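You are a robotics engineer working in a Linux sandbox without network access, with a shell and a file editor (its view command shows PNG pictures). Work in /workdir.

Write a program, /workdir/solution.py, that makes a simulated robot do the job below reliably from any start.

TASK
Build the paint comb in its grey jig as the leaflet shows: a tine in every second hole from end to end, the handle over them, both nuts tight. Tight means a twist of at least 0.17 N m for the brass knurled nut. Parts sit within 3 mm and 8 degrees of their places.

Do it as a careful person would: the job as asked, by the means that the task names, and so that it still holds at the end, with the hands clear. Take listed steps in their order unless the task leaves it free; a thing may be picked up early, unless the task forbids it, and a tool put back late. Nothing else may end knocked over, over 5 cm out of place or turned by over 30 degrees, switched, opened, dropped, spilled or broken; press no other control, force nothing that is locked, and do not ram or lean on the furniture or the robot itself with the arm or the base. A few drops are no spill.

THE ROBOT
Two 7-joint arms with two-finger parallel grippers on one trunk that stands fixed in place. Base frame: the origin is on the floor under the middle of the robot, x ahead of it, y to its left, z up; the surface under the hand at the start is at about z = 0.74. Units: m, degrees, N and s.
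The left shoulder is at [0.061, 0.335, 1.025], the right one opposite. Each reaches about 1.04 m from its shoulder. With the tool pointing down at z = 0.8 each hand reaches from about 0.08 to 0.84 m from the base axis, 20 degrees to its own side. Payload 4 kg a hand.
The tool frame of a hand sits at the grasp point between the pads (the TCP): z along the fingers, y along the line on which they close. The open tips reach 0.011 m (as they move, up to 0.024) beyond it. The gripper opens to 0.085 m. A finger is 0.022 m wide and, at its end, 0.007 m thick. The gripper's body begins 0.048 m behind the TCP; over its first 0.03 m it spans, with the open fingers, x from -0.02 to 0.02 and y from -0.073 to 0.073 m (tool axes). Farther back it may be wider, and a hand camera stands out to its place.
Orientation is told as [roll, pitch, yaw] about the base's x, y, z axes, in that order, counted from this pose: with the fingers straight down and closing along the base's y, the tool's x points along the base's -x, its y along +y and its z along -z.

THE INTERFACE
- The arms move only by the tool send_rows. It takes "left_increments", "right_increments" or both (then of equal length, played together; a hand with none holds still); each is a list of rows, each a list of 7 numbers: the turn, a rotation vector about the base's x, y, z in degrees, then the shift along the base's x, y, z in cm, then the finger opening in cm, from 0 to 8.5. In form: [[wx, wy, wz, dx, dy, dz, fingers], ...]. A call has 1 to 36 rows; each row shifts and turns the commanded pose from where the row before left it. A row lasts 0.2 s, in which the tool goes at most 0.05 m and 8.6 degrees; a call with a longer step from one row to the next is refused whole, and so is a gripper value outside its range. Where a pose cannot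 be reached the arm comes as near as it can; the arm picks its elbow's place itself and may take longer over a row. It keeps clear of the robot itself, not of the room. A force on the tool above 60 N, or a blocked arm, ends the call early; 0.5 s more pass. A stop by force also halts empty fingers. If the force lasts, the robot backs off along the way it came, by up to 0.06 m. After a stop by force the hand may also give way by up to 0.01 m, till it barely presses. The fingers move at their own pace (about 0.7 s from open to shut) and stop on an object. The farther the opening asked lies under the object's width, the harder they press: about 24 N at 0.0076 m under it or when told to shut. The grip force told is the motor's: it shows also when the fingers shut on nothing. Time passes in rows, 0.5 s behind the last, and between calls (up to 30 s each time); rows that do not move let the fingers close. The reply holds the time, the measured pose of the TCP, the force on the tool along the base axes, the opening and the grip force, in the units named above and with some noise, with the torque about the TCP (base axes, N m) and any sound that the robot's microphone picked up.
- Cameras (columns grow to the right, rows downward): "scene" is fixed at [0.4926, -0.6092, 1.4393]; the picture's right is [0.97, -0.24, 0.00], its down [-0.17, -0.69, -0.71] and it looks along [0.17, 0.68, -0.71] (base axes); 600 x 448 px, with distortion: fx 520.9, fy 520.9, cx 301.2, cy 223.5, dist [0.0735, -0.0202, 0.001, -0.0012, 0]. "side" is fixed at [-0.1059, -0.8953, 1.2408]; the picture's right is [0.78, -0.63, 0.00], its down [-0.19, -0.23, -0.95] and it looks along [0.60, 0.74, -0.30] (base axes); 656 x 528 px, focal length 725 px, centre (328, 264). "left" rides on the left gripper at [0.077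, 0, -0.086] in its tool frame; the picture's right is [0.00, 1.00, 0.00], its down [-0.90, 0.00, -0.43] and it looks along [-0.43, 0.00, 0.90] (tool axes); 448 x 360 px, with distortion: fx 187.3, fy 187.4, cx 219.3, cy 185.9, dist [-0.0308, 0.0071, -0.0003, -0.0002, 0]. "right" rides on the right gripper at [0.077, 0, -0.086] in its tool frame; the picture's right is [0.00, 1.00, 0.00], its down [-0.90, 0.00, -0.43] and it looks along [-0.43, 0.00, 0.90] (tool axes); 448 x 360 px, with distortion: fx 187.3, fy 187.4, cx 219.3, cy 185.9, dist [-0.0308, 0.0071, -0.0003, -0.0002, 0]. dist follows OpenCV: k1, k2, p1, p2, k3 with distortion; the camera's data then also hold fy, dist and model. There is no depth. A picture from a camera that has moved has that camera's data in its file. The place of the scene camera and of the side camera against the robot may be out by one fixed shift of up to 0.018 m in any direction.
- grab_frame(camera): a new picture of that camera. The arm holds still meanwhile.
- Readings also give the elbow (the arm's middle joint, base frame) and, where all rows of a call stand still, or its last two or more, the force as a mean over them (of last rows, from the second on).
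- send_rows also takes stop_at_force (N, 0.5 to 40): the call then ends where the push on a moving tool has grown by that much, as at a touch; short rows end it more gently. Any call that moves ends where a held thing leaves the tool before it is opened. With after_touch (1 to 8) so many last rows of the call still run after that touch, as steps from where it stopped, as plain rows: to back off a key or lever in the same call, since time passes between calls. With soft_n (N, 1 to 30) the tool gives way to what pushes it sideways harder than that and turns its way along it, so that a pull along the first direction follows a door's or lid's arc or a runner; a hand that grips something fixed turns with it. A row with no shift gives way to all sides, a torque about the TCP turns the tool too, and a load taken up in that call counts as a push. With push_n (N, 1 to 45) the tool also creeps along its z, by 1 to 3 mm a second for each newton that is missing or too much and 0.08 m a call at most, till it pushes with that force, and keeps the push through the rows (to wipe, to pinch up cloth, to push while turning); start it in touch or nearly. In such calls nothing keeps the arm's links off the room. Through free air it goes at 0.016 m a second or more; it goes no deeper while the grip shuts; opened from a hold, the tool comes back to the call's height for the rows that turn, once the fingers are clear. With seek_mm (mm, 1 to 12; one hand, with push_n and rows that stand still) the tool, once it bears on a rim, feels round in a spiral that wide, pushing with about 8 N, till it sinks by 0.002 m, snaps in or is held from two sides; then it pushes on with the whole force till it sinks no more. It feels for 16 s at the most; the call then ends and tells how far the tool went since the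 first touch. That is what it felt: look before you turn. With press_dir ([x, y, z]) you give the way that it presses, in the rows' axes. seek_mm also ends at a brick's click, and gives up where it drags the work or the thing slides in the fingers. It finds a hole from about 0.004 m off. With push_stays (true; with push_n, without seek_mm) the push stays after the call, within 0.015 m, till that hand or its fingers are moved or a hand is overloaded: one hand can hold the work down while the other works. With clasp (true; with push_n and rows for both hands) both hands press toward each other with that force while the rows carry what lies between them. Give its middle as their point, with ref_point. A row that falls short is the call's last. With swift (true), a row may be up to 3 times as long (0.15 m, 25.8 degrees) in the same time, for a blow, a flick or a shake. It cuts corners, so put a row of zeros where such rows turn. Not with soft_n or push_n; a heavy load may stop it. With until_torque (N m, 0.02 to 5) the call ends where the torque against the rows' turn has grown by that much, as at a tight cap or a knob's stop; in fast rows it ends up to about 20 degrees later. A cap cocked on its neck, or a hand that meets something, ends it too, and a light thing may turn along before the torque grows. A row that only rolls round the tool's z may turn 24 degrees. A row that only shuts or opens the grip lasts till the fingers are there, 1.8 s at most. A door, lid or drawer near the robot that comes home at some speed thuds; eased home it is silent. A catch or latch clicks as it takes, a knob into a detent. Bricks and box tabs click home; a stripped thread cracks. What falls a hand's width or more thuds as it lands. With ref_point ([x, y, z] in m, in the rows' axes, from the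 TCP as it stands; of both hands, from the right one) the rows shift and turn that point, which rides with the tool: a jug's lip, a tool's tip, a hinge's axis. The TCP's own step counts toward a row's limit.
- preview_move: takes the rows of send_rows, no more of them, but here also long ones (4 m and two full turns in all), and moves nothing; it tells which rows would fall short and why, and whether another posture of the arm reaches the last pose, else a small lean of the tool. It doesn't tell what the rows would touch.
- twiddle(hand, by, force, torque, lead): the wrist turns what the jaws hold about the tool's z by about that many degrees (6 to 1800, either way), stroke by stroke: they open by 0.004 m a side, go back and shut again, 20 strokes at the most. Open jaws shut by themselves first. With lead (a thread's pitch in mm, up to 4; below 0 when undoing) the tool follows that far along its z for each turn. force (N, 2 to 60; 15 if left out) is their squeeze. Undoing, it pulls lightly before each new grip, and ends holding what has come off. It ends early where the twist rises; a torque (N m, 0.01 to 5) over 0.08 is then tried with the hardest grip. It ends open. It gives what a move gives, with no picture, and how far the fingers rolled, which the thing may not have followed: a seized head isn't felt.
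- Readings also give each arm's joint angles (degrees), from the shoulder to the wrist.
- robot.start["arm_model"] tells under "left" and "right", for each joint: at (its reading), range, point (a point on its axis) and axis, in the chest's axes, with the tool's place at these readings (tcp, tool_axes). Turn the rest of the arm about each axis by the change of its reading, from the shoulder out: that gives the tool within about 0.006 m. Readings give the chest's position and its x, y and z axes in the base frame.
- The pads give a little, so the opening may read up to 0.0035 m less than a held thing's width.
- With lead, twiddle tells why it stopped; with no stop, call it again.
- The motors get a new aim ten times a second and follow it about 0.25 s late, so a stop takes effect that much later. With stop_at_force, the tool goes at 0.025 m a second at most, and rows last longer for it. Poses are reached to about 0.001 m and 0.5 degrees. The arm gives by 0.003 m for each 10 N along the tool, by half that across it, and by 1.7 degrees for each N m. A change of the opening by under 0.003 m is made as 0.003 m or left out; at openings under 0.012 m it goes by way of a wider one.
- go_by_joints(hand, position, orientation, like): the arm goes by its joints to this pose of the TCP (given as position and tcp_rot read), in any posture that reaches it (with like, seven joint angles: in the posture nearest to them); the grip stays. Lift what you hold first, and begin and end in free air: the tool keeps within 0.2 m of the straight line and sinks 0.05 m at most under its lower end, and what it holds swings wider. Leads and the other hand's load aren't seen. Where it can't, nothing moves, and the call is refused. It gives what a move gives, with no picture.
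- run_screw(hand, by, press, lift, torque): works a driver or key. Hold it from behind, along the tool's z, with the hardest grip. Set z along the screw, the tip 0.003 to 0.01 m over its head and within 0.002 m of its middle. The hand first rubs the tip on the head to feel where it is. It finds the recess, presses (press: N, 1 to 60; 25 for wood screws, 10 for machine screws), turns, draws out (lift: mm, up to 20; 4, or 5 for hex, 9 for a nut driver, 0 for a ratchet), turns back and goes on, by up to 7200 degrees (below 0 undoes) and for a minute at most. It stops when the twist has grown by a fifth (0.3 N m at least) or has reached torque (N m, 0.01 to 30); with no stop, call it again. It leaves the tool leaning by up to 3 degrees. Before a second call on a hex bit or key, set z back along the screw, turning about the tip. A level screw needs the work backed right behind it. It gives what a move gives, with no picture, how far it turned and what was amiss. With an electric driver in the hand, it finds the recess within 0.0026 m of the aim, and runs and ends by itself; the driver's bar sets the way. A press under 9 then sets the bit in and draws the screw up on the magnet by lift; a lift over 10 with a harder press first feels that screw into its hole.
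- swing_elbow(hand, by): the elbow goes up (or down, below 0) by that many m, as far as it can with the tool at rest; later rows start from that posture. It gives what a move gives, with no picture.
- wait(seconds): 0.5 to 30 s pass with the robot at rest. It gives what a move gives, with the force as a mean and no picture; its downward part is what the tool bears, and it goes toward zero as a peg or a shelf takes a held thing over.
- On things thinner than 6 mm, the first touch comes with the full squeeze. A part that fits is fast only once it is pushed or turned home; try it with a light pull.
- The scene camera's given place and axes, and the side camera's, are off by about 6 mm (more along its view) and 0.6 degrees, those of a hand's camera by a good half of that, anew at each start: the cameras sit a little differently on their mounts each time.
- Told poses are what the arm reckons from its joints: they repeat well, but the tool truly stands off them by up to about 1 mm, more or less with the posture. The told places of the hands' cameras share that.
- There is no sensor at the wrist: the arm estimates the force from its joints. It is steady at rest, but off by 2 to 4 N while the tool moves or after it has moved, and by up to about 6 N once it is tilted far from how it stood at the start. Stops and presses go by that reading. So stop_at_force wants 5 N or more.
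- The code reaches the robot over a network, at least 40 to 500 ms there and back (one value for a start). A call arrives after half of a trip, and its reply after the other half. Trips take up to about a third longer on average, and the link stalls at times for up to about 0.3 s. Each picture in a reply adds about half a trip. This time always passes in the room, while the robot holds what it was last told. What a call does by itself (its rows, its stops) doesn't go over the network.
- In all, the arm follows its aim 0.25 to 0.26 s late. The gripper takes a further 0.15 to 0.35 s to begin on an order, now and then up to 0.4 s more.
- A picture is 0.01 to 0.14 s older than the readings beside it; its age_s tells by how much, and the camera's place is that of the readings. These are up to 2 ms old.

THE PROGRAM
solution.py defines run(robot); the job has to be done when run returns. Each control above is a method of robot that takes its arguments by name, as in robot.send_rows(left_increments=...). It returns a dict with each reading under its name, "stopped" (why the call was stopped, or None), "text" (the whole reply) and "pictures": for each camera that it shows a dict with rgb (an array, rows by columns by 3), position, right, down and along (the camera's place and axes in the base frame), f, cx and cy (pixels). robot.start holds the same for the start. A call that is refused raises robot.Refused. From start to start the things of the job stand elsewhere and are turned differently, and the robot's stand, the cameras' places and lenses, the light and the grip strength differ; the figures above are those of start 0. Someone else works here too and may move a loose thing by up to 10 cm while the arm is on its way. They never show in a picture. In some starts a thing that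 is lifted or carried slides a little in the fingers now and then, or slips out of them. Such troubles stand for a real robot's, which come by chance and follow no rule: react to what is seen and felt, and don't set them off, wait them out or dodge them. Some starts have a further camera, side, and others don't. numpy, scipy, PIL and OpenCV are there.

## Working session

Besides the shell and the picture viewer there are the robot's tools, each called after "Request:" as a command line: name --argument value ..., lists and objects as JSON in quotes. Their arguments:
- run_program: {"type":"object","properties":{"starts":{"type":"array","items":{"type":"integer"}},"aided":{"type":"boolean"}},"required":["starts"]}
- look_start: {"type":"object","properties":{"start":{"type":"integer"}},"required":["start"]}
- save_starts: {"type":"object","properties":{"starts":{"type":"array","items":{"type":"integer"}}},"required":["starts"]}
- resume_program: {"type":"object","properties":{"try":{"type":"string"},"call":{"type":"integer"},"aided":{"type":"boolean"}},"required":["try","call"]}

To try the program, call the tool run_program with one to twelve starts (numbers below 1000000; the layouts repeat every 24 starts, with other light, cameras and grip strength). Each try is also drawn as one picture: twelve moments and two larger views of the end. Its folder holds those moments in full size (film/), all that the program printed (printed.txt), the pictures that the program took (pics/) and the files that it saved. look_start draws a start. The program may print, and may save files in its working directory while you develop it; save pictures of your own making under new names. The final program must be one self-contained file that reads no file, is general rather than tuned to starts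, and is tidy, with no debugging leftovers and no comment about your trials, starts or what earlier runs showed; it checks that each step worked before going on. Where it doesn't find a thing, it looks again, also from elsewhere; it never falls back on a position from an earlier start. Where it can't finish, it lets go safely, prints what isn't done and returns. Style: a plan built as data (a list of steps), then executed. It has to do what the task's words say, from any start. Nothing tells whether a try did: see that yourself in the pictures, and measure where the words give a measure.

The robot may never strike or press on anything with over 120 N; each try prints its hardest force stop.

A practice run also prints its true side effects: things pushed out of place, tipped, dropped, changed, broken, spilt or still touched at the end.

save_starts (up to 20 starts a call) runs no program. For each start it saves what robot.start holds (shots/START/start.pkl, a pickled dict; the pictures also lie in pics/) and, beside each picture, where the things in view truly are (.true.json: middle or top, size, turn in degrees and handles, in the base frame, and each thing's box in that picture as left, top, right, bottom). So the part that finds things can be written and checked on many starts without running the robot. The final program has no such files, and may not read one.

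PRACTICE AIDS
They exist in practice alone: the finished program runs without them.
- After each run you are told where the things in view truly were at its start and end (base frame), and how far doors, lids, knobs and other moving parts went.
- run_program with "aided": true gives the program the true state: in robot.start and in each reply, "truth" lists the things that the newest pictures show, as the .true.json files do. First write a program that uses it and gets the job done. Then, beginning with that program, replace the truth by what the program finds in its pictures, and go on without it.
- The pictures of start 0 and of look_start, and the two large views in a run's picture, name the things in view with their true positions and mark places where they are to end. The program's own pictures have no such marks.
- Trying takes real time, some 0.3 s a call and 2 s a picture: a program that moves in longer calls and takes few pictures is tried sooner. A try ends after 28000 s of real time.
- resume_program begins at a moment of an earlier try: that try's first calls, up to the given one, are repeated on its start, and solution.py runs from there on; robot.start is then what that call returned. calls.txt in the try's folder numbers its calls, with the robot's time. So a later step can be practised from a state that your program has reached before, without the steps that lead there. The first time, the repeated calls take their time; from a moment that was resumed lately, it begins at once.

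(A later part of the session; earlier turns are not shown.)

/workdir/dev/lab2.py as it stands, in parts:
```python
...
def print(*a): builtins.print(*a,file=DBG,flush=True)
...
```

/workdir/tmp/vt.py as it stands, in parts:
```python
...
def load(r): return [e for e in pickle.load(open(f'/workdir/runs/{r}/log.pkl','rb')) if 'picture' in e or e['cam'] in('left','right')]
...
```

Request:
run_program --starts '[240,241,242,243,244,246,248,249,251,252,253,255]' --aided false

```text
start 240: the program ran to its end; ended at 709 s after 328 calls; force stops 0; side effects: none; picture: runs/025_start240/film.png
truly, at the start (base frame, m): grey comb jig middle [0.628, 0.05, 0.77], turned -90.0 degrees; drilled comb bar middle [0.578, 0.228, 0.772], turned -173.0 degrees; green-headed tine middle [0.527, -0.183, 0.78], turned -94.0 degrees; green-headed tine middle [0.577, -0.187, 0.78], turned -94.0 degrees; green-headed tine middle [0.627, -0.191, 0.78], turned -94.0 degrees; green-headed tine middle [0.676, -0.195, 0.78], turned -94.0 degrees; green-headed tine middle [0.726, -0.199, 0.78], turned -94.0 degrees; teal comb handle middle [0.678, 0.375, 0.768], turned -156.0 degrees; brass knurled nut middle [0.57, -0.277, 0.754], turned -94.0 degrees; brass knurled nut middle [0.681, -0.244, 0.754], turned 54.0 degrees; comb tine board middle [0.623, -0.236, 0.769], turned -94.0 degrees; comb bar board middle [0.594, 0.316, 0.744], turned -88.0 degrees; comb leaflet middle [0.893, 0.05, 0.873], turned -90.0 degrees
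truly, at the end (base frame, m): grey comb jig middle [0.628, 0.05, 0.77], turned -90.0 degrees; drilled comb bar middle [0.627, 0.051, 0.815], turned 90.0 degrees; green-headed tine middle [0.627, 0.016, 0.789], turned -80.0 degrees; green-headed tine middle [0.627, 0.086, 0.789], turned -13.0 degrees; green-headed tine middle [0.627, 0.121, 0.789], turned -22.0 degrees; green-headed tine middle [0.627, 0.051, 0.789], turned -84.0 degrees; green-headed tine middle [0.628, -0.019, 0.789], turned -17.0 degrees; teal comb handle middle [0.628, 0.051, 0.83], turned 90.0 degrees; brass knurled nut middle [0.627, -0.043, 0.832], turned -95.0 degrees; brass knurled nut middle [0.627, 0.145, 0.832], turned 20.0 degrees; comb bar board middle [0.594, 0.316, 0.744], turned -88.0 degrees; comb tine board middle [0.623, -0.236, 0.769], turned -94.0 degrees
The comb is built.

start 241: the program ran to its end; ended at 739 s after 335 calls; force stops 0; side effects: none; picture: runs/025_start241/film.png
truly, at the start (base frame, m): grey comb jig middle [0.678, 0.15, 0.77], turned -90.0 degrees; drilled comb bar middle [0.662, 0.422, 0.772], turned -13.0 degrees; green-headed tine middle [0.572, -0.101, 0.78], turned -89.0 degrees; green-headed tine middle [0.622, -0.1, 0.78], turned -89.0 degrees; green-headed tine middle [0.672, -0.099, 0.78], turned -89.0 degrees; green-headed tine middle [0.722, -0.098, 0.78], turned -89.0 degrees; green-headed tine middle [0.772, -0.096, 0.78], turned -89.0 degrees; teal comb handle middle [0.615, 0.569, 0.771], turned -176.0 degrees; brass knurled nut middle [0.616, -0.17, 0.754], turned -24.0 degrees; brass knurled nut middle [0.709, -0.06, 0.754], turned 59.0 degrees; comb tine board middle [0.673, -0.144, 0.769], turned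 -89.0 degrees
truly, at the end (base frame, m): grey comb jig middle [0.678, 0.15, 0.77], turned -90.0 degrees; drilled comb bar middle [0.677, 0.149, 0.815], turned -90.0 degrees; green-headed tine middle [0.677, 0.079, 0.789], turned -115.0 degrees; green-headed tine middle [0.677, 0.149, 0.789], turned -75.0 degrees; green-headed tine middle [0.677, 0.22, 0.789], turned -106.0 degrees; green-headed tine middle [0.677, 0.185, 0.789], turned -74.0 degrees; green-headed tine middle [0.677, 0.115, 0.789], turned -117.0 degrees; teal comb handle middle [0.677, 0.149, 0.83], turned 90.0 degrees; brass knurled nut middle [0.678, 0.055, 0.832], turned 13.0 degrees; brass knurled nut middle [0.677, 0.243, 0.832], turned 115.0 degrees; comb bar board middle [0.623, 0.475, 0.744], turned -78.0 degrees
put a tine into hole 1: the tine slipped out of the fingers
The comb is built.

start 242: the program ran to its end; ended at 855 s after 348 calls; force stops 0; side effects: none; picture: runs/025_start242/film.png
truly, at the start (base frame, m): grey comb jig middle [0.678, 0.15, 0.77], turned -90.0 degrees; drilled comb bar middle [0.68, 0.403, 0.772], turned -10.0 degrees; green-headed tine middle [0.58, -0.132, 0.78], turned -90.0 degrees; green-headed tine middle [0.63, -0.133, 0.78], turned -90.0 degrees; green-headed tine middle [0.68, -0.133, 0.78], turned -90.0 degrees; green-headed tine middle [0.73, -0.133, 0.78], turned -90.0 degrees; green-headed tine middle [0.78, -0.134, 0.78], turned -90.0 degrees; teal comb handle middle [0.69, 0.54, 0.768], turned 164.0 degrees; brass knurled nut middle [0.629, -0.223, 0.754], turned -90.0 degrees; brass knurled nut middle [0.735, -0.212, 0.754], turned -80.0 degrees; comb bar board middle [0.652, 0.437, 0.744], turned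 -82.0 degrees; comb tine board middle [0.68, -0.178, 0.769], turned -90.0 degrees
truly, at the end (base frame, m): grey comb jig middle [0.678, 0.15, 0.77], turned -90.0 degrees; drilled comb bar middle [0.678, 0.151, 0.815], turned -90.0 degrees; green-headed tine middle [0.678, 0.116, 0.789], turned -74.0 degrees; green-headed tine middle [0.679, 0.186, 0.789], turned -75.0 degrees; green-headed tine middle [0.678, 0.221, 0.789], turned 150.0 degrees; green-headed tine middle [0.678, 0.151, 0.789], turned -64.0 degrees; green-headed tine middle [0.678, 0.081, 0.789], turned -106.0 degrees; teal comb handle middle [0.679, 0.152, 0.83], turned 90.0 degrees; brass knurled nut middle [0.678, 0.057, 0.832], turned -78.0 degrees; brass knurled nut middle [0.679, 0.245, 0.832], turned -55.0 degrees; comb bar board middle [0.652, 0.437, 0.744], turned -82.0 degrees
set the handle over the tines: the handle slipped out of the fingers
The comb is built.

start 243: the program ran to its end; ended at 729 s after 367 calls; force stops 0; side effects: none; picture: runs/025_start243/film.png
truly, at the start (base frame, m): grey comb jig middle [0.624, 0.044, 0.77], turned -174.0 degrees; drilled comb bar middle [0.611, 0.322, 0.772], turned 168.0 degrees; green-headed tine middle [0.528, -0.155, 0.78], turned -90.0 degrees; green-headed tine middle [0.578, -0.155, 0.78], turned -90.0 degrees; green-headed tine middle [0.628, -0.155, 0.78], turned -90.0 degrees; green-headed tine middle [0.678, -0.155, 0.78], turned -90.0 degrees; green-headed tine middle [0.728, -0.155, 0.78], turned -90.0 degrees; teal comb handle middle [0.569, 0.486, 0.768], turned 46.0 degrees; brass knurled nut middle [0.578, -0.117, 0.754], turned -90.0 degrees; brass knurled nut middle [0.683, -0.212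, 0.754], turned 118.0 degrees; comb tine board middle [0.628, -0.2, 0.769], turned -90.0 degrees; comb bar board middle [0.595, 0.406, 0.744], turned -87.0 degrees; comb leaflet middle [0.893, 0.1, 0.873], turned -90.0 degrees
truly, at the end (base frame, m): grey comb jig middle [0.624, 0.044, 0.77], turned -174.0 degrees; drilled comb bar middle [0.625, 0.044, 0.815], turned -173.0 degrees; green-headed tine middle [0.694, 0.053, 0.789], turned -38.0 degrees; green-headed tine middle [0.556, 0.036, 0.789], turned -89.0 degrees; green-headed tine middle [0.59, 0.04, 0.789], turned -36.0 degrees; green-headed tine middle [0.625, 0.044, 0.789], turned -71.0 degrees; green-headed tine middle [0.659, 0.048, 0.789], turned -131.0 degrees; teal comb handle middle [0.624, 0.045, 0.83], turned 7.0 degrees; brass knurled nut middle [0.531, 0.033, 0.832], turned -48.0 degrees; brass knurled nut middle [0.718, 0.055, 0.832], turned 87.0 degrees; comb bar board middle [0.595, 0.406, 0.744], turned -87.0 degrees
The comb is built.

start 244: the program ran to its end; ended at 951 s after 435 calls; force stops 0; side effects: none; picture: runs/025_start244/film.png
truly, at the start (base frame, m): grey comb jig middle [0.728, 0.1, 0.77], turned -90.0 degrees; drilled comb bar middle [0.736, 0.282, 0.754], turned 180.0 degrees; green-headed tine middle [0.622, -0.172, 0.78], turned -94.0 degrees; green-headed tine middle [0.672, -0.176, 0.78], turned -94.0 degrees; green-headed tine middle [0.722, -0.18, 0.78], turned -94.0 degrees; green-headed tine middle [0.772, -0.183, 0.78], turned -94.0 degrees; green-headed tine middle [0.822, -0.187, 0.78], turned -94.0 degrees; teal comb handle middle [0.682, 0.517, 0.771], turned -39.0 degrees; brass knurled nut middle [0.666,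 -0.266, 0.754], turned -94.0 degrees; brass knurled nut middle [0.765, -0.273, 0.754], turned -94.0 degrees; comb tine board middle [0.719, -0.224, 0.769], turned -94.0 degrees
truly, at the end (base frame, m): grey comb jig middle [0.728, 0.1, 0.77], turned -90.0 degrees; drilled comb bar middle [0.728, 0.101, 0.815], turned 90.0 degrees; green-headed tine middle [0.728, 0.065, 0.789], turned -70.0 degrees; green-headed tine middle [0.728, 0.135, 0.789], turned -92.0 degrees; green-headed tine middle [0.727, 0.17, 0.789], turned -106.0 degrees; green-headed tine middle [0.727, 0.101, 0.789], turned -26.0 degrees; green-headed tine middle [0.728, 0.031, 0.789], turned -46.0 degrees; teal comb handle middle [0.727, 0.1, 0.83], turned -90.0 degrees; brass knurled nut middle [0.727, 0.195, 0.832], turned -70.0 degrees; brass knurled nut middle [0.728, 0.007, 0.832], turned -101.0 degrees; comb bar board middle [0.707, 0.443, 0.744], turned -95.0 degrees
lay the bar in the jig: the bar slipped out of the fingers
set the handle over the tines: the handle slipped out of the fingers
set the second nut on its stud: the fingers did not shut on the nut
The comb is built.

start 246: the program ran to its end; ended at 750 s after 320 calls; force stops 0; side effects: none; picture: runs/025_start246/film.png
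truly, at the start (base frame, m): grey comb jig middle [0.629, 0.077, 0.77], turned -148.0 degrees; drilled comb bar middle [0.612, 0.292, 0.772], turned 147.0 degrees; green-headed tine middle [0.528, -0.155, 0.78], turned -90.0 degrees; green-headed tine middle [0.578, -0.155, 0.78], turned -90.0 degrees; green-headed tine middle [0.628, -0.155, 0.78], turned -90.0 degrees; green-headed tine middle [0.678, -0.155, 0.78], turned -90.0 degrees; green-headed tine middle [0.728, -0.155, 0.78], turned -90.0 degrees; teal comb handle middle [0.695, 0.397, 0.768], turned -3.0 degrees; brass knurled nut middle [0.579, -0.108, 0.754], turned -164.0 degrees; brass knurled nut middle [0.678, -0.245, 0.754], turned -90.0 degrees; comb tine board middle [0.628, -0.2, 0.769], turned -90.0 degrees; comb bar board middle [0.605, 0.402, 0.744], turned -93.0 degrees; comb leaflet middle [0.9, 0.093, 0.873], turned -91.0 degrees
truly, at the end (base frame, m): grey comb jig middle [0.629, 0.077, 0.77], turned -148.0 degrees; drilled comb bar middle [0.628, 0.077, 0.815], turned -149.0 degrees; green-headed tine middle [0.688, 0.113, 0.789], turned -14.0 degrees; green-headed tine middle [0.568, 0.04, 0.789], turned -73.0 degrees; green-headed tine middle [0.598, 0.058, 0.789], turned -77.0 degrees; green-headed tine middle [0.628, 0.077, 0.789], turned -74.0 degrees; green-headed tine middle [0.658, 0.095, 0.789], turned -79.0 degrees; teal comb handle middle [0.628, 0.077, 0.83], turned 32.0 degrees; brass knurled nut middle [0.548, 0.028, 0.832], turned -123.0 degrees; brass knurled nut middle [0.709, 0.126, 0.832], turned -79.0 degrees; comb bar board middle [0.605, 0.402, 0.744], turned -93.0 degrees
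The comb is built.

start 248: the program ran to its end; ended at 915 s after 466 calls; force stops 0; side effects: none; picture: runs/025_start248/film.png
truly, at the start (base frame, m): grey comb jig middle [0.684, 0.16, 0.77], turned 21.0 degrees; drilled comb bar middle [0.671, 0.466, 0.772], turned -1.0 degrees; green-headed tine middle [0.575, -0.072, 0.78], turned -93.0 degrees; green-headed tine middle [0.625, -0.075, 0.78], turned -93.0 degrees; green-headed tine middle [0.675, -0.078, 0.78], turned -93.0 degrees; green-headed tine middle [0.725, -0.081, 0.78], turned -93.0 degrees; green-headed tine middle [0.775, -0.084, 0.78], turned -93.0 degrees; teal comb handle middle [0.645, 0.554, 0.771], turned -25.0 degrees; brass knurled nut middle [0.618, -0.146, 0.754], turned -28.0 degrees; brass knurled nut middle [0.729, -0.142, 0.754], turned -115.0 degrees; comb tine board middle [0.672, -0.123, 0.769], turned -93.0 degrees
truly, at the end (base frame, m): grey comb jig middle [0.684, 0.16, 0.77], turned 21.0 degrees; drilled comb bar middle [0.684, 0.16, 0.815], turned 22.0 degrees; green-headed tine middle [0.75, 0.186, 0.789], turned -62.0 degrees; green-headed tine middle [0.62, 0.134, 0.789], turned -53.0 degrees; green-headed tine middle [0.652, 0.147, 0.789], turned -88.0 degrees; green-headed tine middle [0.684, 0.16, 0.789], turned -83.0 degrees; green-headed tine middle [0.718, 0.173, 0.789], turned -85.0 degrees; teal comb handle middle [0.685, 0.16, 0.83], turned 22.0 degrees; brass knurled nut middle [0.597, 0.125, 0.832], turned -39.0 degrees; brass knurled nut middle [0.772, 0.195, 0.832], turned -88.0 degrees; comb bar board middle [0.672, 0.516, 0.744], turned -91.0 degrees
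set the second nut on its stud: the jig is not where it was seen
set the second nut on its stud: the jig is not where it was seen
set the second nut on its stud: the jig is not where it was seen
set the second nut on its stud: the jig is not where it was seen
set the second nut on its stud: the jig is not where it was seen
set the second nut on its stud: the nut slipped out of the fingers
set the second nut on its stud: the nut was laid down for a better grip
The comb is built.

start 249: the program ran to its end; ended at 651 s after 327 calls; force stops 0; side effects: none; picture: runs/025_start249/film.png
truly, at the start (base frame, m): grey comb jig middle [0.678, 0.25, 0.77], turned -90.0 degrees; drilled comb bar middle [0.65, 0.486, 0.772], turned 0.0 degrees; green-headed tine middle [0.578, -0.005, 0.78], turned -90.0 degrees; green-headed tine middle [0.628, -0.005, 0.78], turned -90.0 degrees; green-headed tine middle [0.678, -0.005, 0.78], turned -90.0 degrees; green-headed tine middle [0.728, -0.005, 0.78], turned -90.0 degrees; green-headed tine middle [0.778, -0.005, 0.78], turned -90.0 degrees; teal comb handle middle [0.681, 0.616, 0.771], turned -169.0 degrees; brass knurled nut middle [0.631, -0.077, 0.754], turned -107.0 degrees; brass knurled nut middle [0.728, -0.095, 0.754], turned -90.0 degrees; comb bar board middle [0.65, 0.536, 0.744], turned -90.0 degrees; comb tine board middle [0.678, -0.05, 0.769], turned -90.0 degrees
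truly, at the end (base frame, m): grey comb jig middle [0.678, 0.25, 0.77], turned -90.0 degrees; drilled comb bar middle [0.677, 0.249, 0.815], turned -90.0 degrees; green-headed tine middle [0.677, 0.214, 0.789], turned 57.0 degrees; green-headed tine middle [0.678, 0.25, 0.789], turned -72.0 degrees; green-headed tine middle [0.677, 0.319, 0.789], turned 16.0 degrees; green-headed tine middle [0.677, 0.284, 0.789], turned -41.0 degrees; green-headed tine middle [0.677, 0.179, 0.789], turned -167.0 degrees; teal comb handle middle [0.677, 0.249, 0.83], turned 90.0 degrees; brass knurled nut middle [0.677, 0.343, 0.832], turned -70.0 degrees; brass knurled nut middle [0.677, 0.155, 0.832], turned -90.0 degrees; comb bar board middle [0.65, 0.536, 0.744], turned -90.0 degrees
set the second nut on its stud: the fingers did not shut on the nut
The comb is built.

start 251: the program ran to its end; ended at 671 s after 315 calls; force stops 0; side effects: none; picture: runs/025_start251/film.png
truly, at the start (base frame, m): grey comb jig middle [0.678, 0.1, 0.77], turned -90.0 degrees; drilled comb bar middle [0.678, 0.377, 0.772], turned 1.0 degrees; green-headed tine middle [0.567, -0.179, 0.78], turned -87.0 degrees; green-headed tine middle [0.617, -0.177, 0.78], turned -87.0 degrees; green-headed tine middle [0.667, -0.174, 0.78], turned -87.0 degrees; green-headed tine middle [0.717, -0.171, 0.78], turned -87.0 degrees; green-headed tine middle [0.767, -0.168, 0.78], turned -87.0 degrees; teal comb handle middle [0.629, 0.48, 0.771], turned 3.0 degrees; brass knurled nut middle [0.616, -0.22, 0.754], turned -162.0 degrees; brass knurled nut middle [0.713, -0.109, 0.754], turned 45.0 degrees; comb bar board middle [0.67, 0.394, 0.744], turned -96.0 degrees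; comb tine board middle [0.669, -0.219, 0.769], turned -87.0 degrees
truly, at the end (base frame, m): grey comb jig middle [0.678, 0.1, 0.77], turned -90.0 degrees; drilled comb bar middle [0.678, 0.1, 0.815], turned -90.0 degrees; green-headed tine middle [0.677, 0.029, 0.789], turned -135.0 degrees; green-headed tine middle [0.678, 0.065, 0.789], turned -63.0 degrees; green-headed tine middle [0.677, 0.135, 0.789], turned -67.0 degrees; green-headed tine middle [0.677, 0.169, 0.789], turned -136.0 degrees; green-headed tine middle [0.678, 0.1, 0.789], turned -68.0 degrees; teal comb handle middle [0.678, 0.099, 0.83], turned -90.0 degrees; brass knurled nut middle [0.678, 0.006, 0.832], turned 121.0 degrees; brass knurled nut middle [0.677, 0.194, 0.832], turned 67.0 degrees; comb bar board middle [0.67, 0.394, 0.744], turned -96.0 degrees
The comb is built.

start 252: the program ran to its end; ended at 660 s after 333 calls; force stops 0; side effects: none; picture: runs/025_start252/film.png
truly, at the start (base frame, m): grey comb jig middle [0.628, 0.1, 0.77], turned -90.0 degrees; drilled comb bar middle [0.578, 0.334, 0.772], turned 28.0 degrees; green-headed tine middle [0.528, -0.155, 0.78], turned -90.0 degrees; green-headed tine middle [0.578, -0.155, 0.78], turned -90.0 degrees; green-headed tine middle [0.628, -0.155, 0.78], turned -90.0 degrees; green-headed tine middle [0.678, -0.155, 0.78], turned -90.0 degrees; green-headed tine middle [0.728, -0.155, 0.78], turned -90.0 degrees; teal comb handle middle [0.577, 0.521, 0.768], turned -93.0 degrees; brass knurled nut middle [0.584, -0.118, 0.754], turned 169.0 degrees; brass knurled nut middle [0.672, -0.119, 0.754], turned -174.0 degrees; comb tine board middle [0.628, -0.2, 0.769], turned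 -90.0 degrees; comb bar board middle [0.623, 0.403, 0.744], turned -86.0 degrees; comb leaflet middle [0.893, 0.1, 0.873], turned -90.0 degrees
truly, at the end (base frame, m): grey comb jig middle [0.628, 0.1, 0.77], turned -90.0 degrees; drilled comb bar middle [0.628, 0.1, 0.815], turned -90.0 degrees; green-headed tine middle [0.628, 0.065, 0.789], turned -13.0 degrees; green-headed tine middle [0.627, 0.135, 0.789], turned -44.0 degrees; green-headed tine middle [0.627, 0.169, 0.789], turned 105.0 degrees; green-headed tine middle [0.627, 0.099, 0.789], turned -43.0 degrees; green-headed tine middle [0.627, 0.03, 0.789], turned -54.0 degrees; teal comb handle middle [0.627, 0.099, 0.83], turned 90.0 degrees; brass knurled nut middle [0.627, 0.194, 0.832], turned -130.0 degrees; brass knurled nut middle [0.628, 0.006, 0.832], turned 112.0 degrees; comb bar board middle [0.623, 0.403, 0.744], turned -86.0 degrees
The comb is built.

start 253: the program ran to its end; ended at 717 s after 340 calls; force stops 0; side effects: none; picture: runs/025_start253/film.png
truly, at the start (base frame, m): grey comb jig middle [0.628, 0.05, 0.77], turned -90.0 degrees; drilled comb bar middle [0.567, 0.324, 0.772], turned 9.0 degrees; green-headed tine middle [0.529, -0.191, 0.78], turned -92.0 degrees; green-headed tine middle [0.579, -0.192, 0.78], turned -92.0 degrees; green-headed tine middle [0.629, -0.194, 0.78], turned -92.0 degrees; green-headed tine middle [0.679, -0.196, 0.78], turned -92.0 degrees; green-headed tine middle [0.729, -0.197, 0.78], turned -92.0 degrees; teal comb handle middle [0.622, 0.434, 0.771], turned -13.0 degrees; brass knurled nut middle [0.576, -0.282, 0.754], turned -92.0 degrees; brass knurled nut middle [0.674, -0.245, 0.754],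 turned -113.0 degrees; comb tine board middle [0.628, -0.239, 0.769], turned -92.0 degrees; comb bar board middle [0.628, 0.35, 0.744], turned -90.0 degrees; comb leaflet middle [0.893, 0.05, 0.873], turned -90.0 degrees
truly, at the end (base frame, m): grey comb jig middle [0.628, 0.05, 0.77], turned -90.0 degrees; drilled comb bar middle [0.628, 0.05, 0.815], turned -90.0 degrees; green-headed tine middle [0.627, 0.015, 0.789], turned -74.0 degrees; green-headed tine middle [0.627, 0.085, 0.789], turned -73.0 degrees; green-headed tine middle [0.627, 0.12, 0.789], turned -45.0 degrees; green-headed tine middle [0.627, 0.05, 0.789], turned -73.0 degrees; green-headed tine middle [0.628, -0.02, 0.789], turned -68.0 degrees; teal comb handle middle [0.627, 0.051, 0.83], turned -90.0 degrees; brass knurled nut middle [0.628, -0.044, 0.832], turned -84.0 degrees; brass knurled nut middle [0.627, 0.144, 0.832], turned -125.0 degrees; comb bar board middle [0.628, 0.35, 0.744], turned -90.0 degrees; comb tine board middle [0.628, -0.239, 0.769], turned -92.0 degrees
lay the bar in the jig: the bar slipped out of the fingers
The comb is built.

start 255: the program ran to its end; ended at 665 s after 340 calls; force stops 0; side effects: none; picture: runs/025_start255/film.png
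truly, at the start (base frame, m): grey comb jig middle [0.678, 0.15, 0.77], turned -90.0 degrees; drilled comb bar middle [0.675, 0.554, 0.772], turned -25.0 degrees; green-headed tine middle [0.569, -0.092, 0.78], turned -87.0 degrees; green-headed tine middle [0.619, -0.089, 0.78], turned -87.0 degrees; green-headed tine middle [0.669, -0.087, 0.78], turned -87.0 degrees; green-headed tine middle [0.718, -0.085, 0.78], turned -87.0 degrees; green-headed tine middle [0.768, -0.083, 0.78], turned -87.0 degrees; teal comb handle middle [0.63, 0.394, 0.771], turned 9.0 degrees; brass knurled nut middle [0.623, -0.179, 0.754], turned -87.0 degrees; brass knurled nut middle [0.723, -0.175, 0.754], turned -87.0 degrees; comb tine board middle [0.671, -0.132, 0.769], turned -87.0 degrees; comb bar board middle [0.63, 0.457, 0.744], turned -104.0 degrees; comb leaflet middle [0.926, 0.27, 0.873], turned -89.0 degrees
truly, at the end (base frame, m): grey comb jig middle [0.678, 0.15, 0.77], turned -90.0 degrees; drilled comb bar middle [0.678, 0.149, 0.815], turned -90.0 degrees; green-headed tine middle [0.678, 0.079, 0.789], turned -167.0 degrees; green-headed tine middle [0.677, 0.149, 0.789], turned -108.0 degrees; green-headed tine middle [0.678, 0.219, 0.789], turned -134.0 degrees; green-headed tine middle [0.677, 0.184, 0.789], turned -90.0 degrees; green-headed tine middle [0.677, 0.114, 0.789], turned -114.0 degrees; teal comb handle middle [0.678, 0.15, 0.83], turned -90.0 degrees; brass knurled nut middle [0.678, 0.055, 0.832], turned -20.0 degrees; brass knurled nut middle [0.677, 0.243, 0.832], turned -77.0 degrees; comb bar board middle [0.63, 0.457, 0.744], turned -104.0 degrees
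set the second nut on its stud: the fingers did not shut on the nut
The comb is built.
```

```bash
cd /workdir; ls runs/025_start248 runs/025_start248/film; ls runs/025_start248/pics | wc -l; ls runs/025_start248/pics | tail -5; grep -c . runs/025_start248/calls.txt; head -5 runs/025_start248/calls.txt | cut -c1-200; for r in runs/025*; do echo $r; grep -i twiddle $r/calls.txt | cut -c1-220; done
```

```text
runs/025_start248:
calls.txt
film
film.png
pics
printed.txt
solution.py

runs/025_start248/film:
00_0s.png
01_50s.png
02_74s.png
03_114s.png
04_162s.png
05_201s.png
06_290s.png
07_377s.png
08_527s.png
09_726s.png
10_809s.png
11_915s.png
290
512_left.png
515_left.json
515_left.png
517_left.json
517_left.png
466
1 3.0 s send_rows
2 4.6 s send_rows
3 4.7 s grab_frame
4 6.9 s send_rows
5 7.0 s grab_frame
runs/025_start240
248 496.9 s twiddle
320 693.5 s twiddle
runs/025_start241
255 525.9 s twiddle
327 720.4 s twiddle
runs/025_start242
260 588.1 s twiddle
267 618.8 s twiddle
340 837.0 s twiddle
runs/025_start243
246 446.5 s twiddle
359 711.3 s twiddle
runs/025_start244
298 615.0 s twiddle
427 935.0 s twiddle
runs/025_start246
235 505.4 s twiddle
312 729.9 s twiddle
runs/025_start248
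231 422.9 s twiddle
458 898.7 s twiddle
runs/025_start249
229 419.0 s twiddle
319 637.5 s twiddle
runs/025_start251
231 449.4 s twiddle
307 656.2 s twiddle
runs/025_start252
252 459.8 s twiddle
325 645.9 s twiddle
runs/025_start253
260 510.7 s twiddle
332 702.0 s twiddle
runs/025_start255
237 429.5 s twiddle
332 648.4 s twiddle
```

View /workdir/runs/025_start248/film.png

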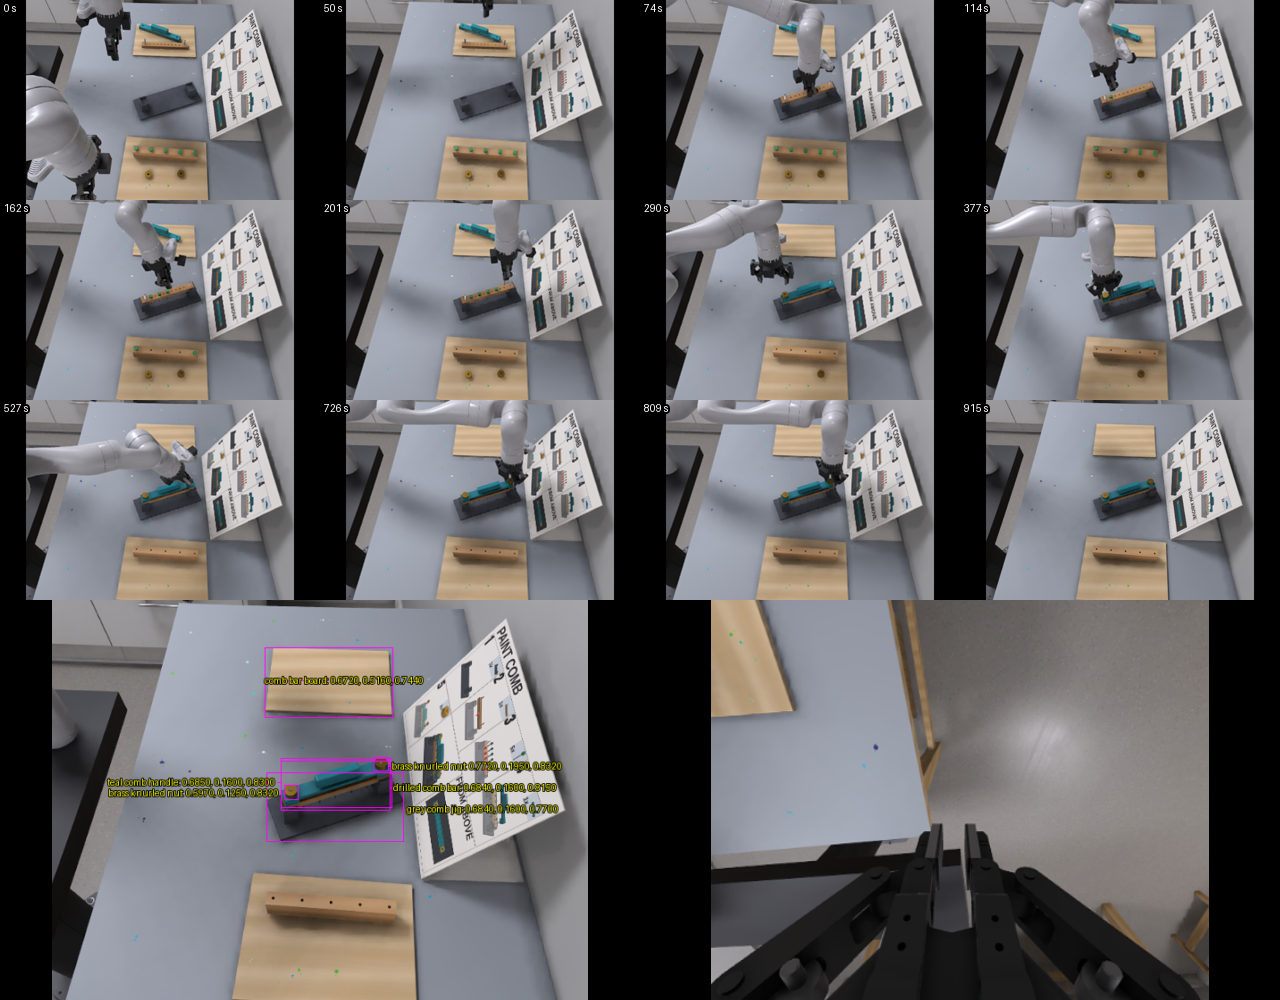

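```bash
cd /workdir && sed -n 232,345p runs/025_start248/calls.txt | awk '{printf "%s:%s:%s  ",$1,$2,substr($4,1,4)} END {print ""}'; ls runs/025_start248/pics/*.png | xargs -n1 basename | tr '\n' ' '; cat runs/025_start248/pics/517_left.json; cat tmp/sv.py tmp/vt.py
```

```text
232:423.9:send  233:425.1:send  234:425.2:grab  235:429.5:send  236:429.6:grab  237:435.1:send  238:435.3:grab  239:439.3:send  240:442.9:send  241:443.0:grab  242:444.5:send  243:445.7:send  244:448.2:send  245:448.3:grab  246:449.8:send  247:451.0:send  248:454.6:send  249:454.7:grab  250:458.3:send  251:458.4:grab  252:462.6:send  253:462.7:grab  254:466.2:send  255:466.4:grab  256:470.5:send  257:470.6:grab  258:474.2:send  259:474.3:grab  260:478.6:send  261:478.7:grab  262:482.2:send  263:482.3:grab  264:486.6:send  265:486.7:grab  266:490.2:send  267:490.3:grab  268:494.7:send  269:494.8:grab  270:498.3:send  271:498.4:grab  272:502.7:send  273:502.8:grab  274:506.3:send  275:506.4:grab  276:510.7:send  277:510.8:grab  278:514.3:send  279:514.4:grab  280:518.6:send  281:518.7:grab  282:522.2:send  283:522.4:grab  284:526.8:send  285:526.9:grab  286:530.4:send  287:530.6:grab  288:534.8:send  289:534.9:grab  290:538.5:send  291:538.6:grab  292:542.8:send  293:542.9:grab  294:546.5:send  295:546.6:grab  296:551.1:send  297:551.2:grab  298:554.7:send  299:554.8:grab  300:559.1:send  301:559.2:grab  302:562.7:send  303:562.8:grab  304:566.9:send  305:567.0:grab  306:570.6:send  307:570.7:grab  308:574.9:send  309:575.0:grab  310:576.6:send  311:581.3:send  312:585.5:send  313:585.6:grab  314:588.9:send  315:589.0:grab  316:592.3:send  317:592.4:grab  318:595.7:send  319:595.8:grab  320:599.5:send  321:599.6:grab  322:602.9:send  323:603.0:grab  324:606.2:send  325:606.4:grab  326:609.6:send  327:609.8:grab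  328:612.2:prev  329:616.5:send  330:616.6:grab  331:618.1:send  332:619.3:send  333:621.7:send  334:621.8:grab  335:623.3:send  336:624.5:send  337:628.8:send  338:631.2:send  339:632.0:send  340:633.2:send  341:634.6:send  342:636.2:send  343:637.6:send  344:637.7:grab  345:639.1:send  
000_left.png 000_right.png 000_scene.png 000_side.png 003_right.png 006_right.png 008_right.png 011_right.png 013_right.png 017_left.png 019_left.png 022_left.png 025_left.png 027_left.png 030_left.png 032_left.png 035_left.png 038_left.png 043_left.png 046_left.png 057_left.png 059_left.png 062_left.png 064_left.png 069_left.png 074_left.png 084_left.png 086_left.png 090_left.png 094_left.png 104_left.png 106_left.png 112_left.png 117_left.png 126_left.png 128_left.png 131_left.png 136_left.png 146_left.png 149_left.png 152_left.png 156_left.png 165_left.png 168_left.png 171_left.png 175_left.png 178_left.png 189_left.png 191_left.png 193_left.png 197_right.png 200_right.png 204_right.png 213_right.png 215_right.png 218_right.png 221_left.png 223_left.png 229_left.png 234_left.png 238_left.png 244_left.png 249_left.png 254_left.png 259_left.png 264_left.png 272_left.png 274_left.png 276_left.png 279_right.png 284_right.png 288_right.png 290_right.png 292_right.png 294_right.png 297_right.png 299_right.png 301_right.png 303_right.png 305_right.png 307_right.png 309_right.png 312_right.png 314_right.png 316_right.png 318_right.png 320_right.png 322_right.png 324_right.png 327_right.png 329_right.png 331_right.png 333_right.png 335_right.png 337_right.png 339_right.png 342_right.png 344_right.png 346_right.png 348_right.png 350_right.png 352_right.png 357_left.png 359_left.png 361_left.png 363_left.png 365_left.png 367_left.png 369_left.png 371_left.png 375_left.png 379_left.png 389_left.png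 391_left.png 393_left.png 395_left.png 398_left.png 403_left.png 409_left.png 417_left.png 419_left.png 422_left.png 424_left.png 426_left.png 430_left.png 434_left.png 439_left.png 443_left.png 447_left.png 451_left.png 457_left.png 463_left.png 467_left.png 471_left.png 476_left.png 480_left.png 484_left.png 488_left.png 492_left.png 497_left.png 501_left.png 505_left.png 512_left.png 515_left.png 517_left.png {"position": [0.7754, 0.0889, 0.9771], "right": [-0.8278, -0.561, -0.002], "down": [-0.5079, 0.7481, 0.4271], "along": [-0.2381, 0.3546, -0.9041], "f": 187.3, "cx": 219.3, "cy": 185.9, "fy": 187.4, "dist": [-0.0308, 0.0071, -0.0003, -0.0002, 0], "model": "radial", "age_s": 0.052}# sv.py cols scale run:views ...   (views: a,b,c or a-b)
exec(open('/workdir/tmp/vt.py').read())
ims=[]
for a in sys.argv[3:]:
    r,vs=a.split(':'); L=load(r); idx=[]
    for p in vs.split(','):
        idx+=list(range(int(p.split('-')[0]),int(p.split('-')[1])+1)) if '-' in p[1:] else [int(p)]
    for i in idx:
        if i<len(L): e=L[i]; ims.append(draw(mkview(e),[it for it in e['items'] if float(it[2][:4])>.3],float(sys.argv[2]),label=f"{r[-7:]} v{i} t{e['t']:.0f}"))
cv2.imwrite('/workdir/tmp/a.png',grid(ims,int(sys.argv[1])))
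import sys,glob,pickle,time
exec(''.join(open(f).read() for f in sorted(glob.glob('/workdir/src/[a-z]_*.py'))))
def trace(*a): pass
def brief(T): return '(%.1f %.1f %.1f|%.1f %.1f %.1f)'%(*(T[:3,3]*1e3),*angles(T))
def remember_view(*a): return []
MODELS={m.name:m for m in list(globals().values()) if isinstance(m,Model)}
np.set_printoptions(precision=2,suppress=True,linewidth=190)
def hpose(st,h): r=st[h+'_tcp_rot']; return frame(st[h+'_position'],r[2],-r[1],r[0])
def mkview(e,mount=None):
    if 'picture' in e:
        p=dict(e['picture']); p['rgb']=cv2.imdecode(p['rgb'],1); return View(p,e['hand_pose'],e['opening'],e['mount'] if mount is None else mount)
    h=e['cam']; return View(e['reply']['pictures'][h],hpose(e['last'],h),e['last'][h+'_grip_width'],np.eye(4) if mount is None else mount)
def load(r): return [e for e in pickle.load(open(f'/workdir/runs/{r}/log.pkl','rb')) if 'picture' in e or e['cam'] in('left','right')]
def grid(ims,c):
    while len(ims)%c: ims=ims+[ims[0]*0]
    return np.vstack([np.hstack(ims[i:i+c]) for i in range(0,len(ims),c)])
def draw(v,items=(),s=1,mask=False,label=''):
    im=cv2.resize(np.clip(v.rgb[:,:,::-1],0,255).astype(np.uint8),None,fx=s,fy=s,interpolation=cv2.INTER_CUBIC).copy()
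    if mask:
        o=cv2.resize(v.open,None,fx=s,fy=s,interpolation=cv2.INTER_NEAREST); im[cv2.morphologyEx(o,cv2.MORPH_GRADIENT,np.ones((2,2)))>0]=(255,0,255)
    for m,T,*t in items:
        m=MODELS.get(m,m); P,_=outline(v,m,T)
        for q in (v.project(apply(T,np.vstack([P,np.reshape(m.holes,(-1,3))])))+.5)*s-.5: cv2.circle(im,tuple(np.round(q).astype(int).tolist()),0,(0,0,255),-1)
        if t: cv2.putText(im,t[0],tuple((v.project(T[:3,3])*s+6).astype(int).tolist()),0,.4,(255,0,0),1)
    cv2.putText(im,label,(4,16),0,.55,(0,0,255),1)
    return im
def truths(e,n): return [t for t in e['reply'].get('truth',[]) if t['name'].endswith(n)]
```

```bash
cd /workdir && cat > tmp/pp.py <<'EOF'
# pp.py cols scale run:pic,pic ...  (raw pictures of a run)
import sys,glob,cv2,numpy as np
ims=[]
for a in sys.argv[3:]:
    r,vs=a.split(':')
    for v in vs.split(','):
        f=glob.glob(f'/workdir/runs/{r}/pics/{int(v):03d}_*.png')[0]; s=float(sys.argv[2])
        im=cv2.resize(cv2.imread(f),None,fx=s,fy=s,interpolation=cv2.INTER_CUBIC); cv2.putText(im,r[-3:]+' '+f.split('/')[-1][:-4],(4,16),0,.55,(0,0,255),1); ims.append(im)
c=int(sys.argv[1])
while len(ims)%c: ims.append(ims[0]*0)
cv2.imwrite('/workdir/tmp/a.png',np.vstack([np.hstack(ims[i:i+c]) for i in range(0,len(ims),c)]))
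EOF
python tmp/pp.py 2 1.5 025_start248:288,290,292,398
```

```text
(no output)
```

View /workdir/tmp/a.png

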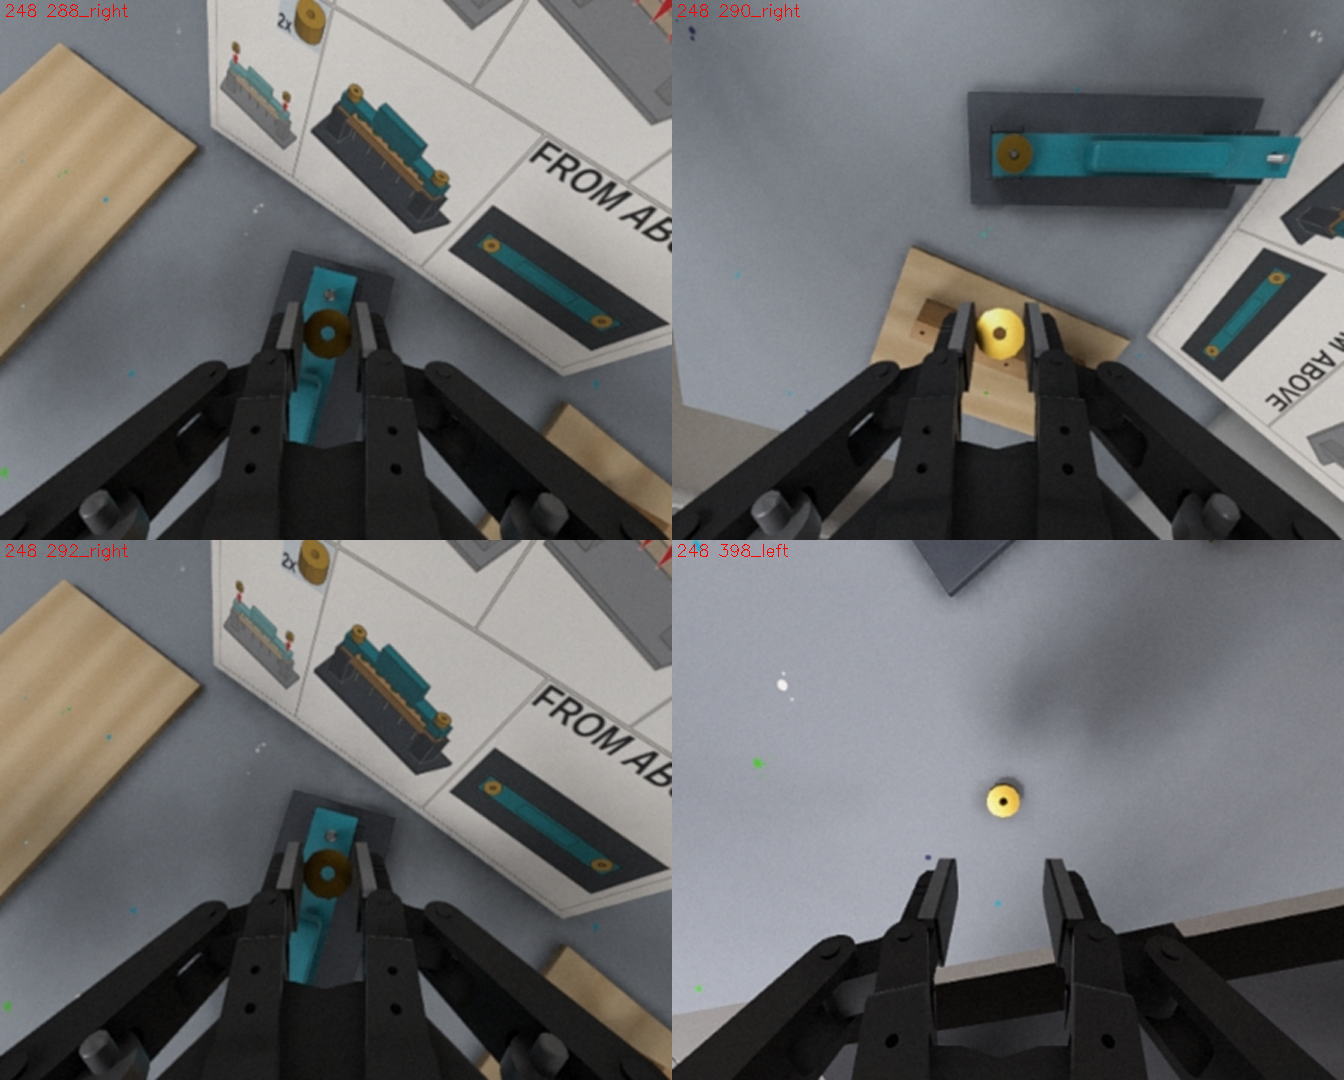

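```bash
cd /workdir && cat > tmp/cam.py <<'EOF'
import sys,glob,json,numpy as np,os
r=sys.argv[1]; lo,hi=int(sys.argv[2]),int(sys.argv[3])
for f in sorted(glob.glob(f'/workdir/runs/{r}/pics/*.json')):
    n=int(os.path.basename(f)[:3])
    if lo<=n<=hi and 'true' not in f:
        j=json.load(open(f)); p=np.array(j['position']); R=np.array([j['right'],j['down'],j['along']]).T
        Rt=np.array([[0,1,0],[-.9,0,-.43],[-.43,0,.9]]).T; T=R@np.linalg.inv(Rt); tcp=p-T@np.array([.077,0,-.086])
        print(os.path.basename(f)[:-5],np.round(tcp*1e3).astype(int),end='; ')
print()
EOF
python tmp/cam.py 025_start249 255 330; echo; python tmp/cam.py 025_start255 270 340; echo; python tmp/cam.py 025_start244 335 420
```

```text
258_left [679 341 853]; 262_left [679 341 853]; 270_left [679 344 899]; 272_left [625 395 889]; 275_left [733 289 889]; 277_left [696 -88 863]; 280_left [726 -97 776]; 286_right [ 696 -164  890]; 289_right [ 731 -147  890]; 291_right [698 -55 890]; 293_right [660 -65 890]; 296_left [ 631 -109  869]; 300_left [ 648 -114  776]; 305_left [654 161 880]; 314_left [676 155 898]; 316_left [641 219 889]; 318_left [711  88 889]; 321_left [677 151 901]; 323_left [677 154 853]; 327_left [677 153 853]; 

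272_left [680 243 853]; 280_left [679 244 900]; 282_left [634 304 890]; 284_left [721 183 890]; 286_left [ 607 -167  869]; 290_left [ 621 -176  776]; 297_right [ 586 -244  889]; 299_right [ 688 -217  889]; 301_right [ 661 -114  889]; 303_right [ 559 -143  889]; 307_left [ 568 -124  870]; 311_left [ 569 -122  774]; 315_left [658  67 880]; 328_left [677  54 900]; 330_left [673   2 890]; 332_left [652 125 890]; 334_left [677  55 903]; 336_left [679  55 853]; 

337_left [728 191 853]; 345_left [726 193 900]; 347_left [686 254 890]; 349_left [729 140 890]; 353_right [ 747 -277  870]; 356_right [ 762 -274  777]; 361_right [ 707 -224  890]; 363_right [ 748 -225  890]; 365_right [ 756 -321  890]; 367_right [ 717 -329  890]; 369_right [ 698 -257  869]; 373_right [ 713 -249  777]; 377_right [706  -8 881]; 385_right [727   4 900]; 387_right [660  20 890]; 389_right [704 -67 890]; 393_left [716   8 904]; 395_left [724   2 855]; 400_left [725   3 855]; 404_left [726   2 856]; 409_left [727   3 856]; 414_left [725   2 855]; 419_left [725   3 856]; 
```

```bash
cd /workdir && python tmp/pp.py 4 1 025_start249:277,280,286,296 025_start255:286,290,297,307 025_start244:353,356,361,369
```

```text
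(no output)
```

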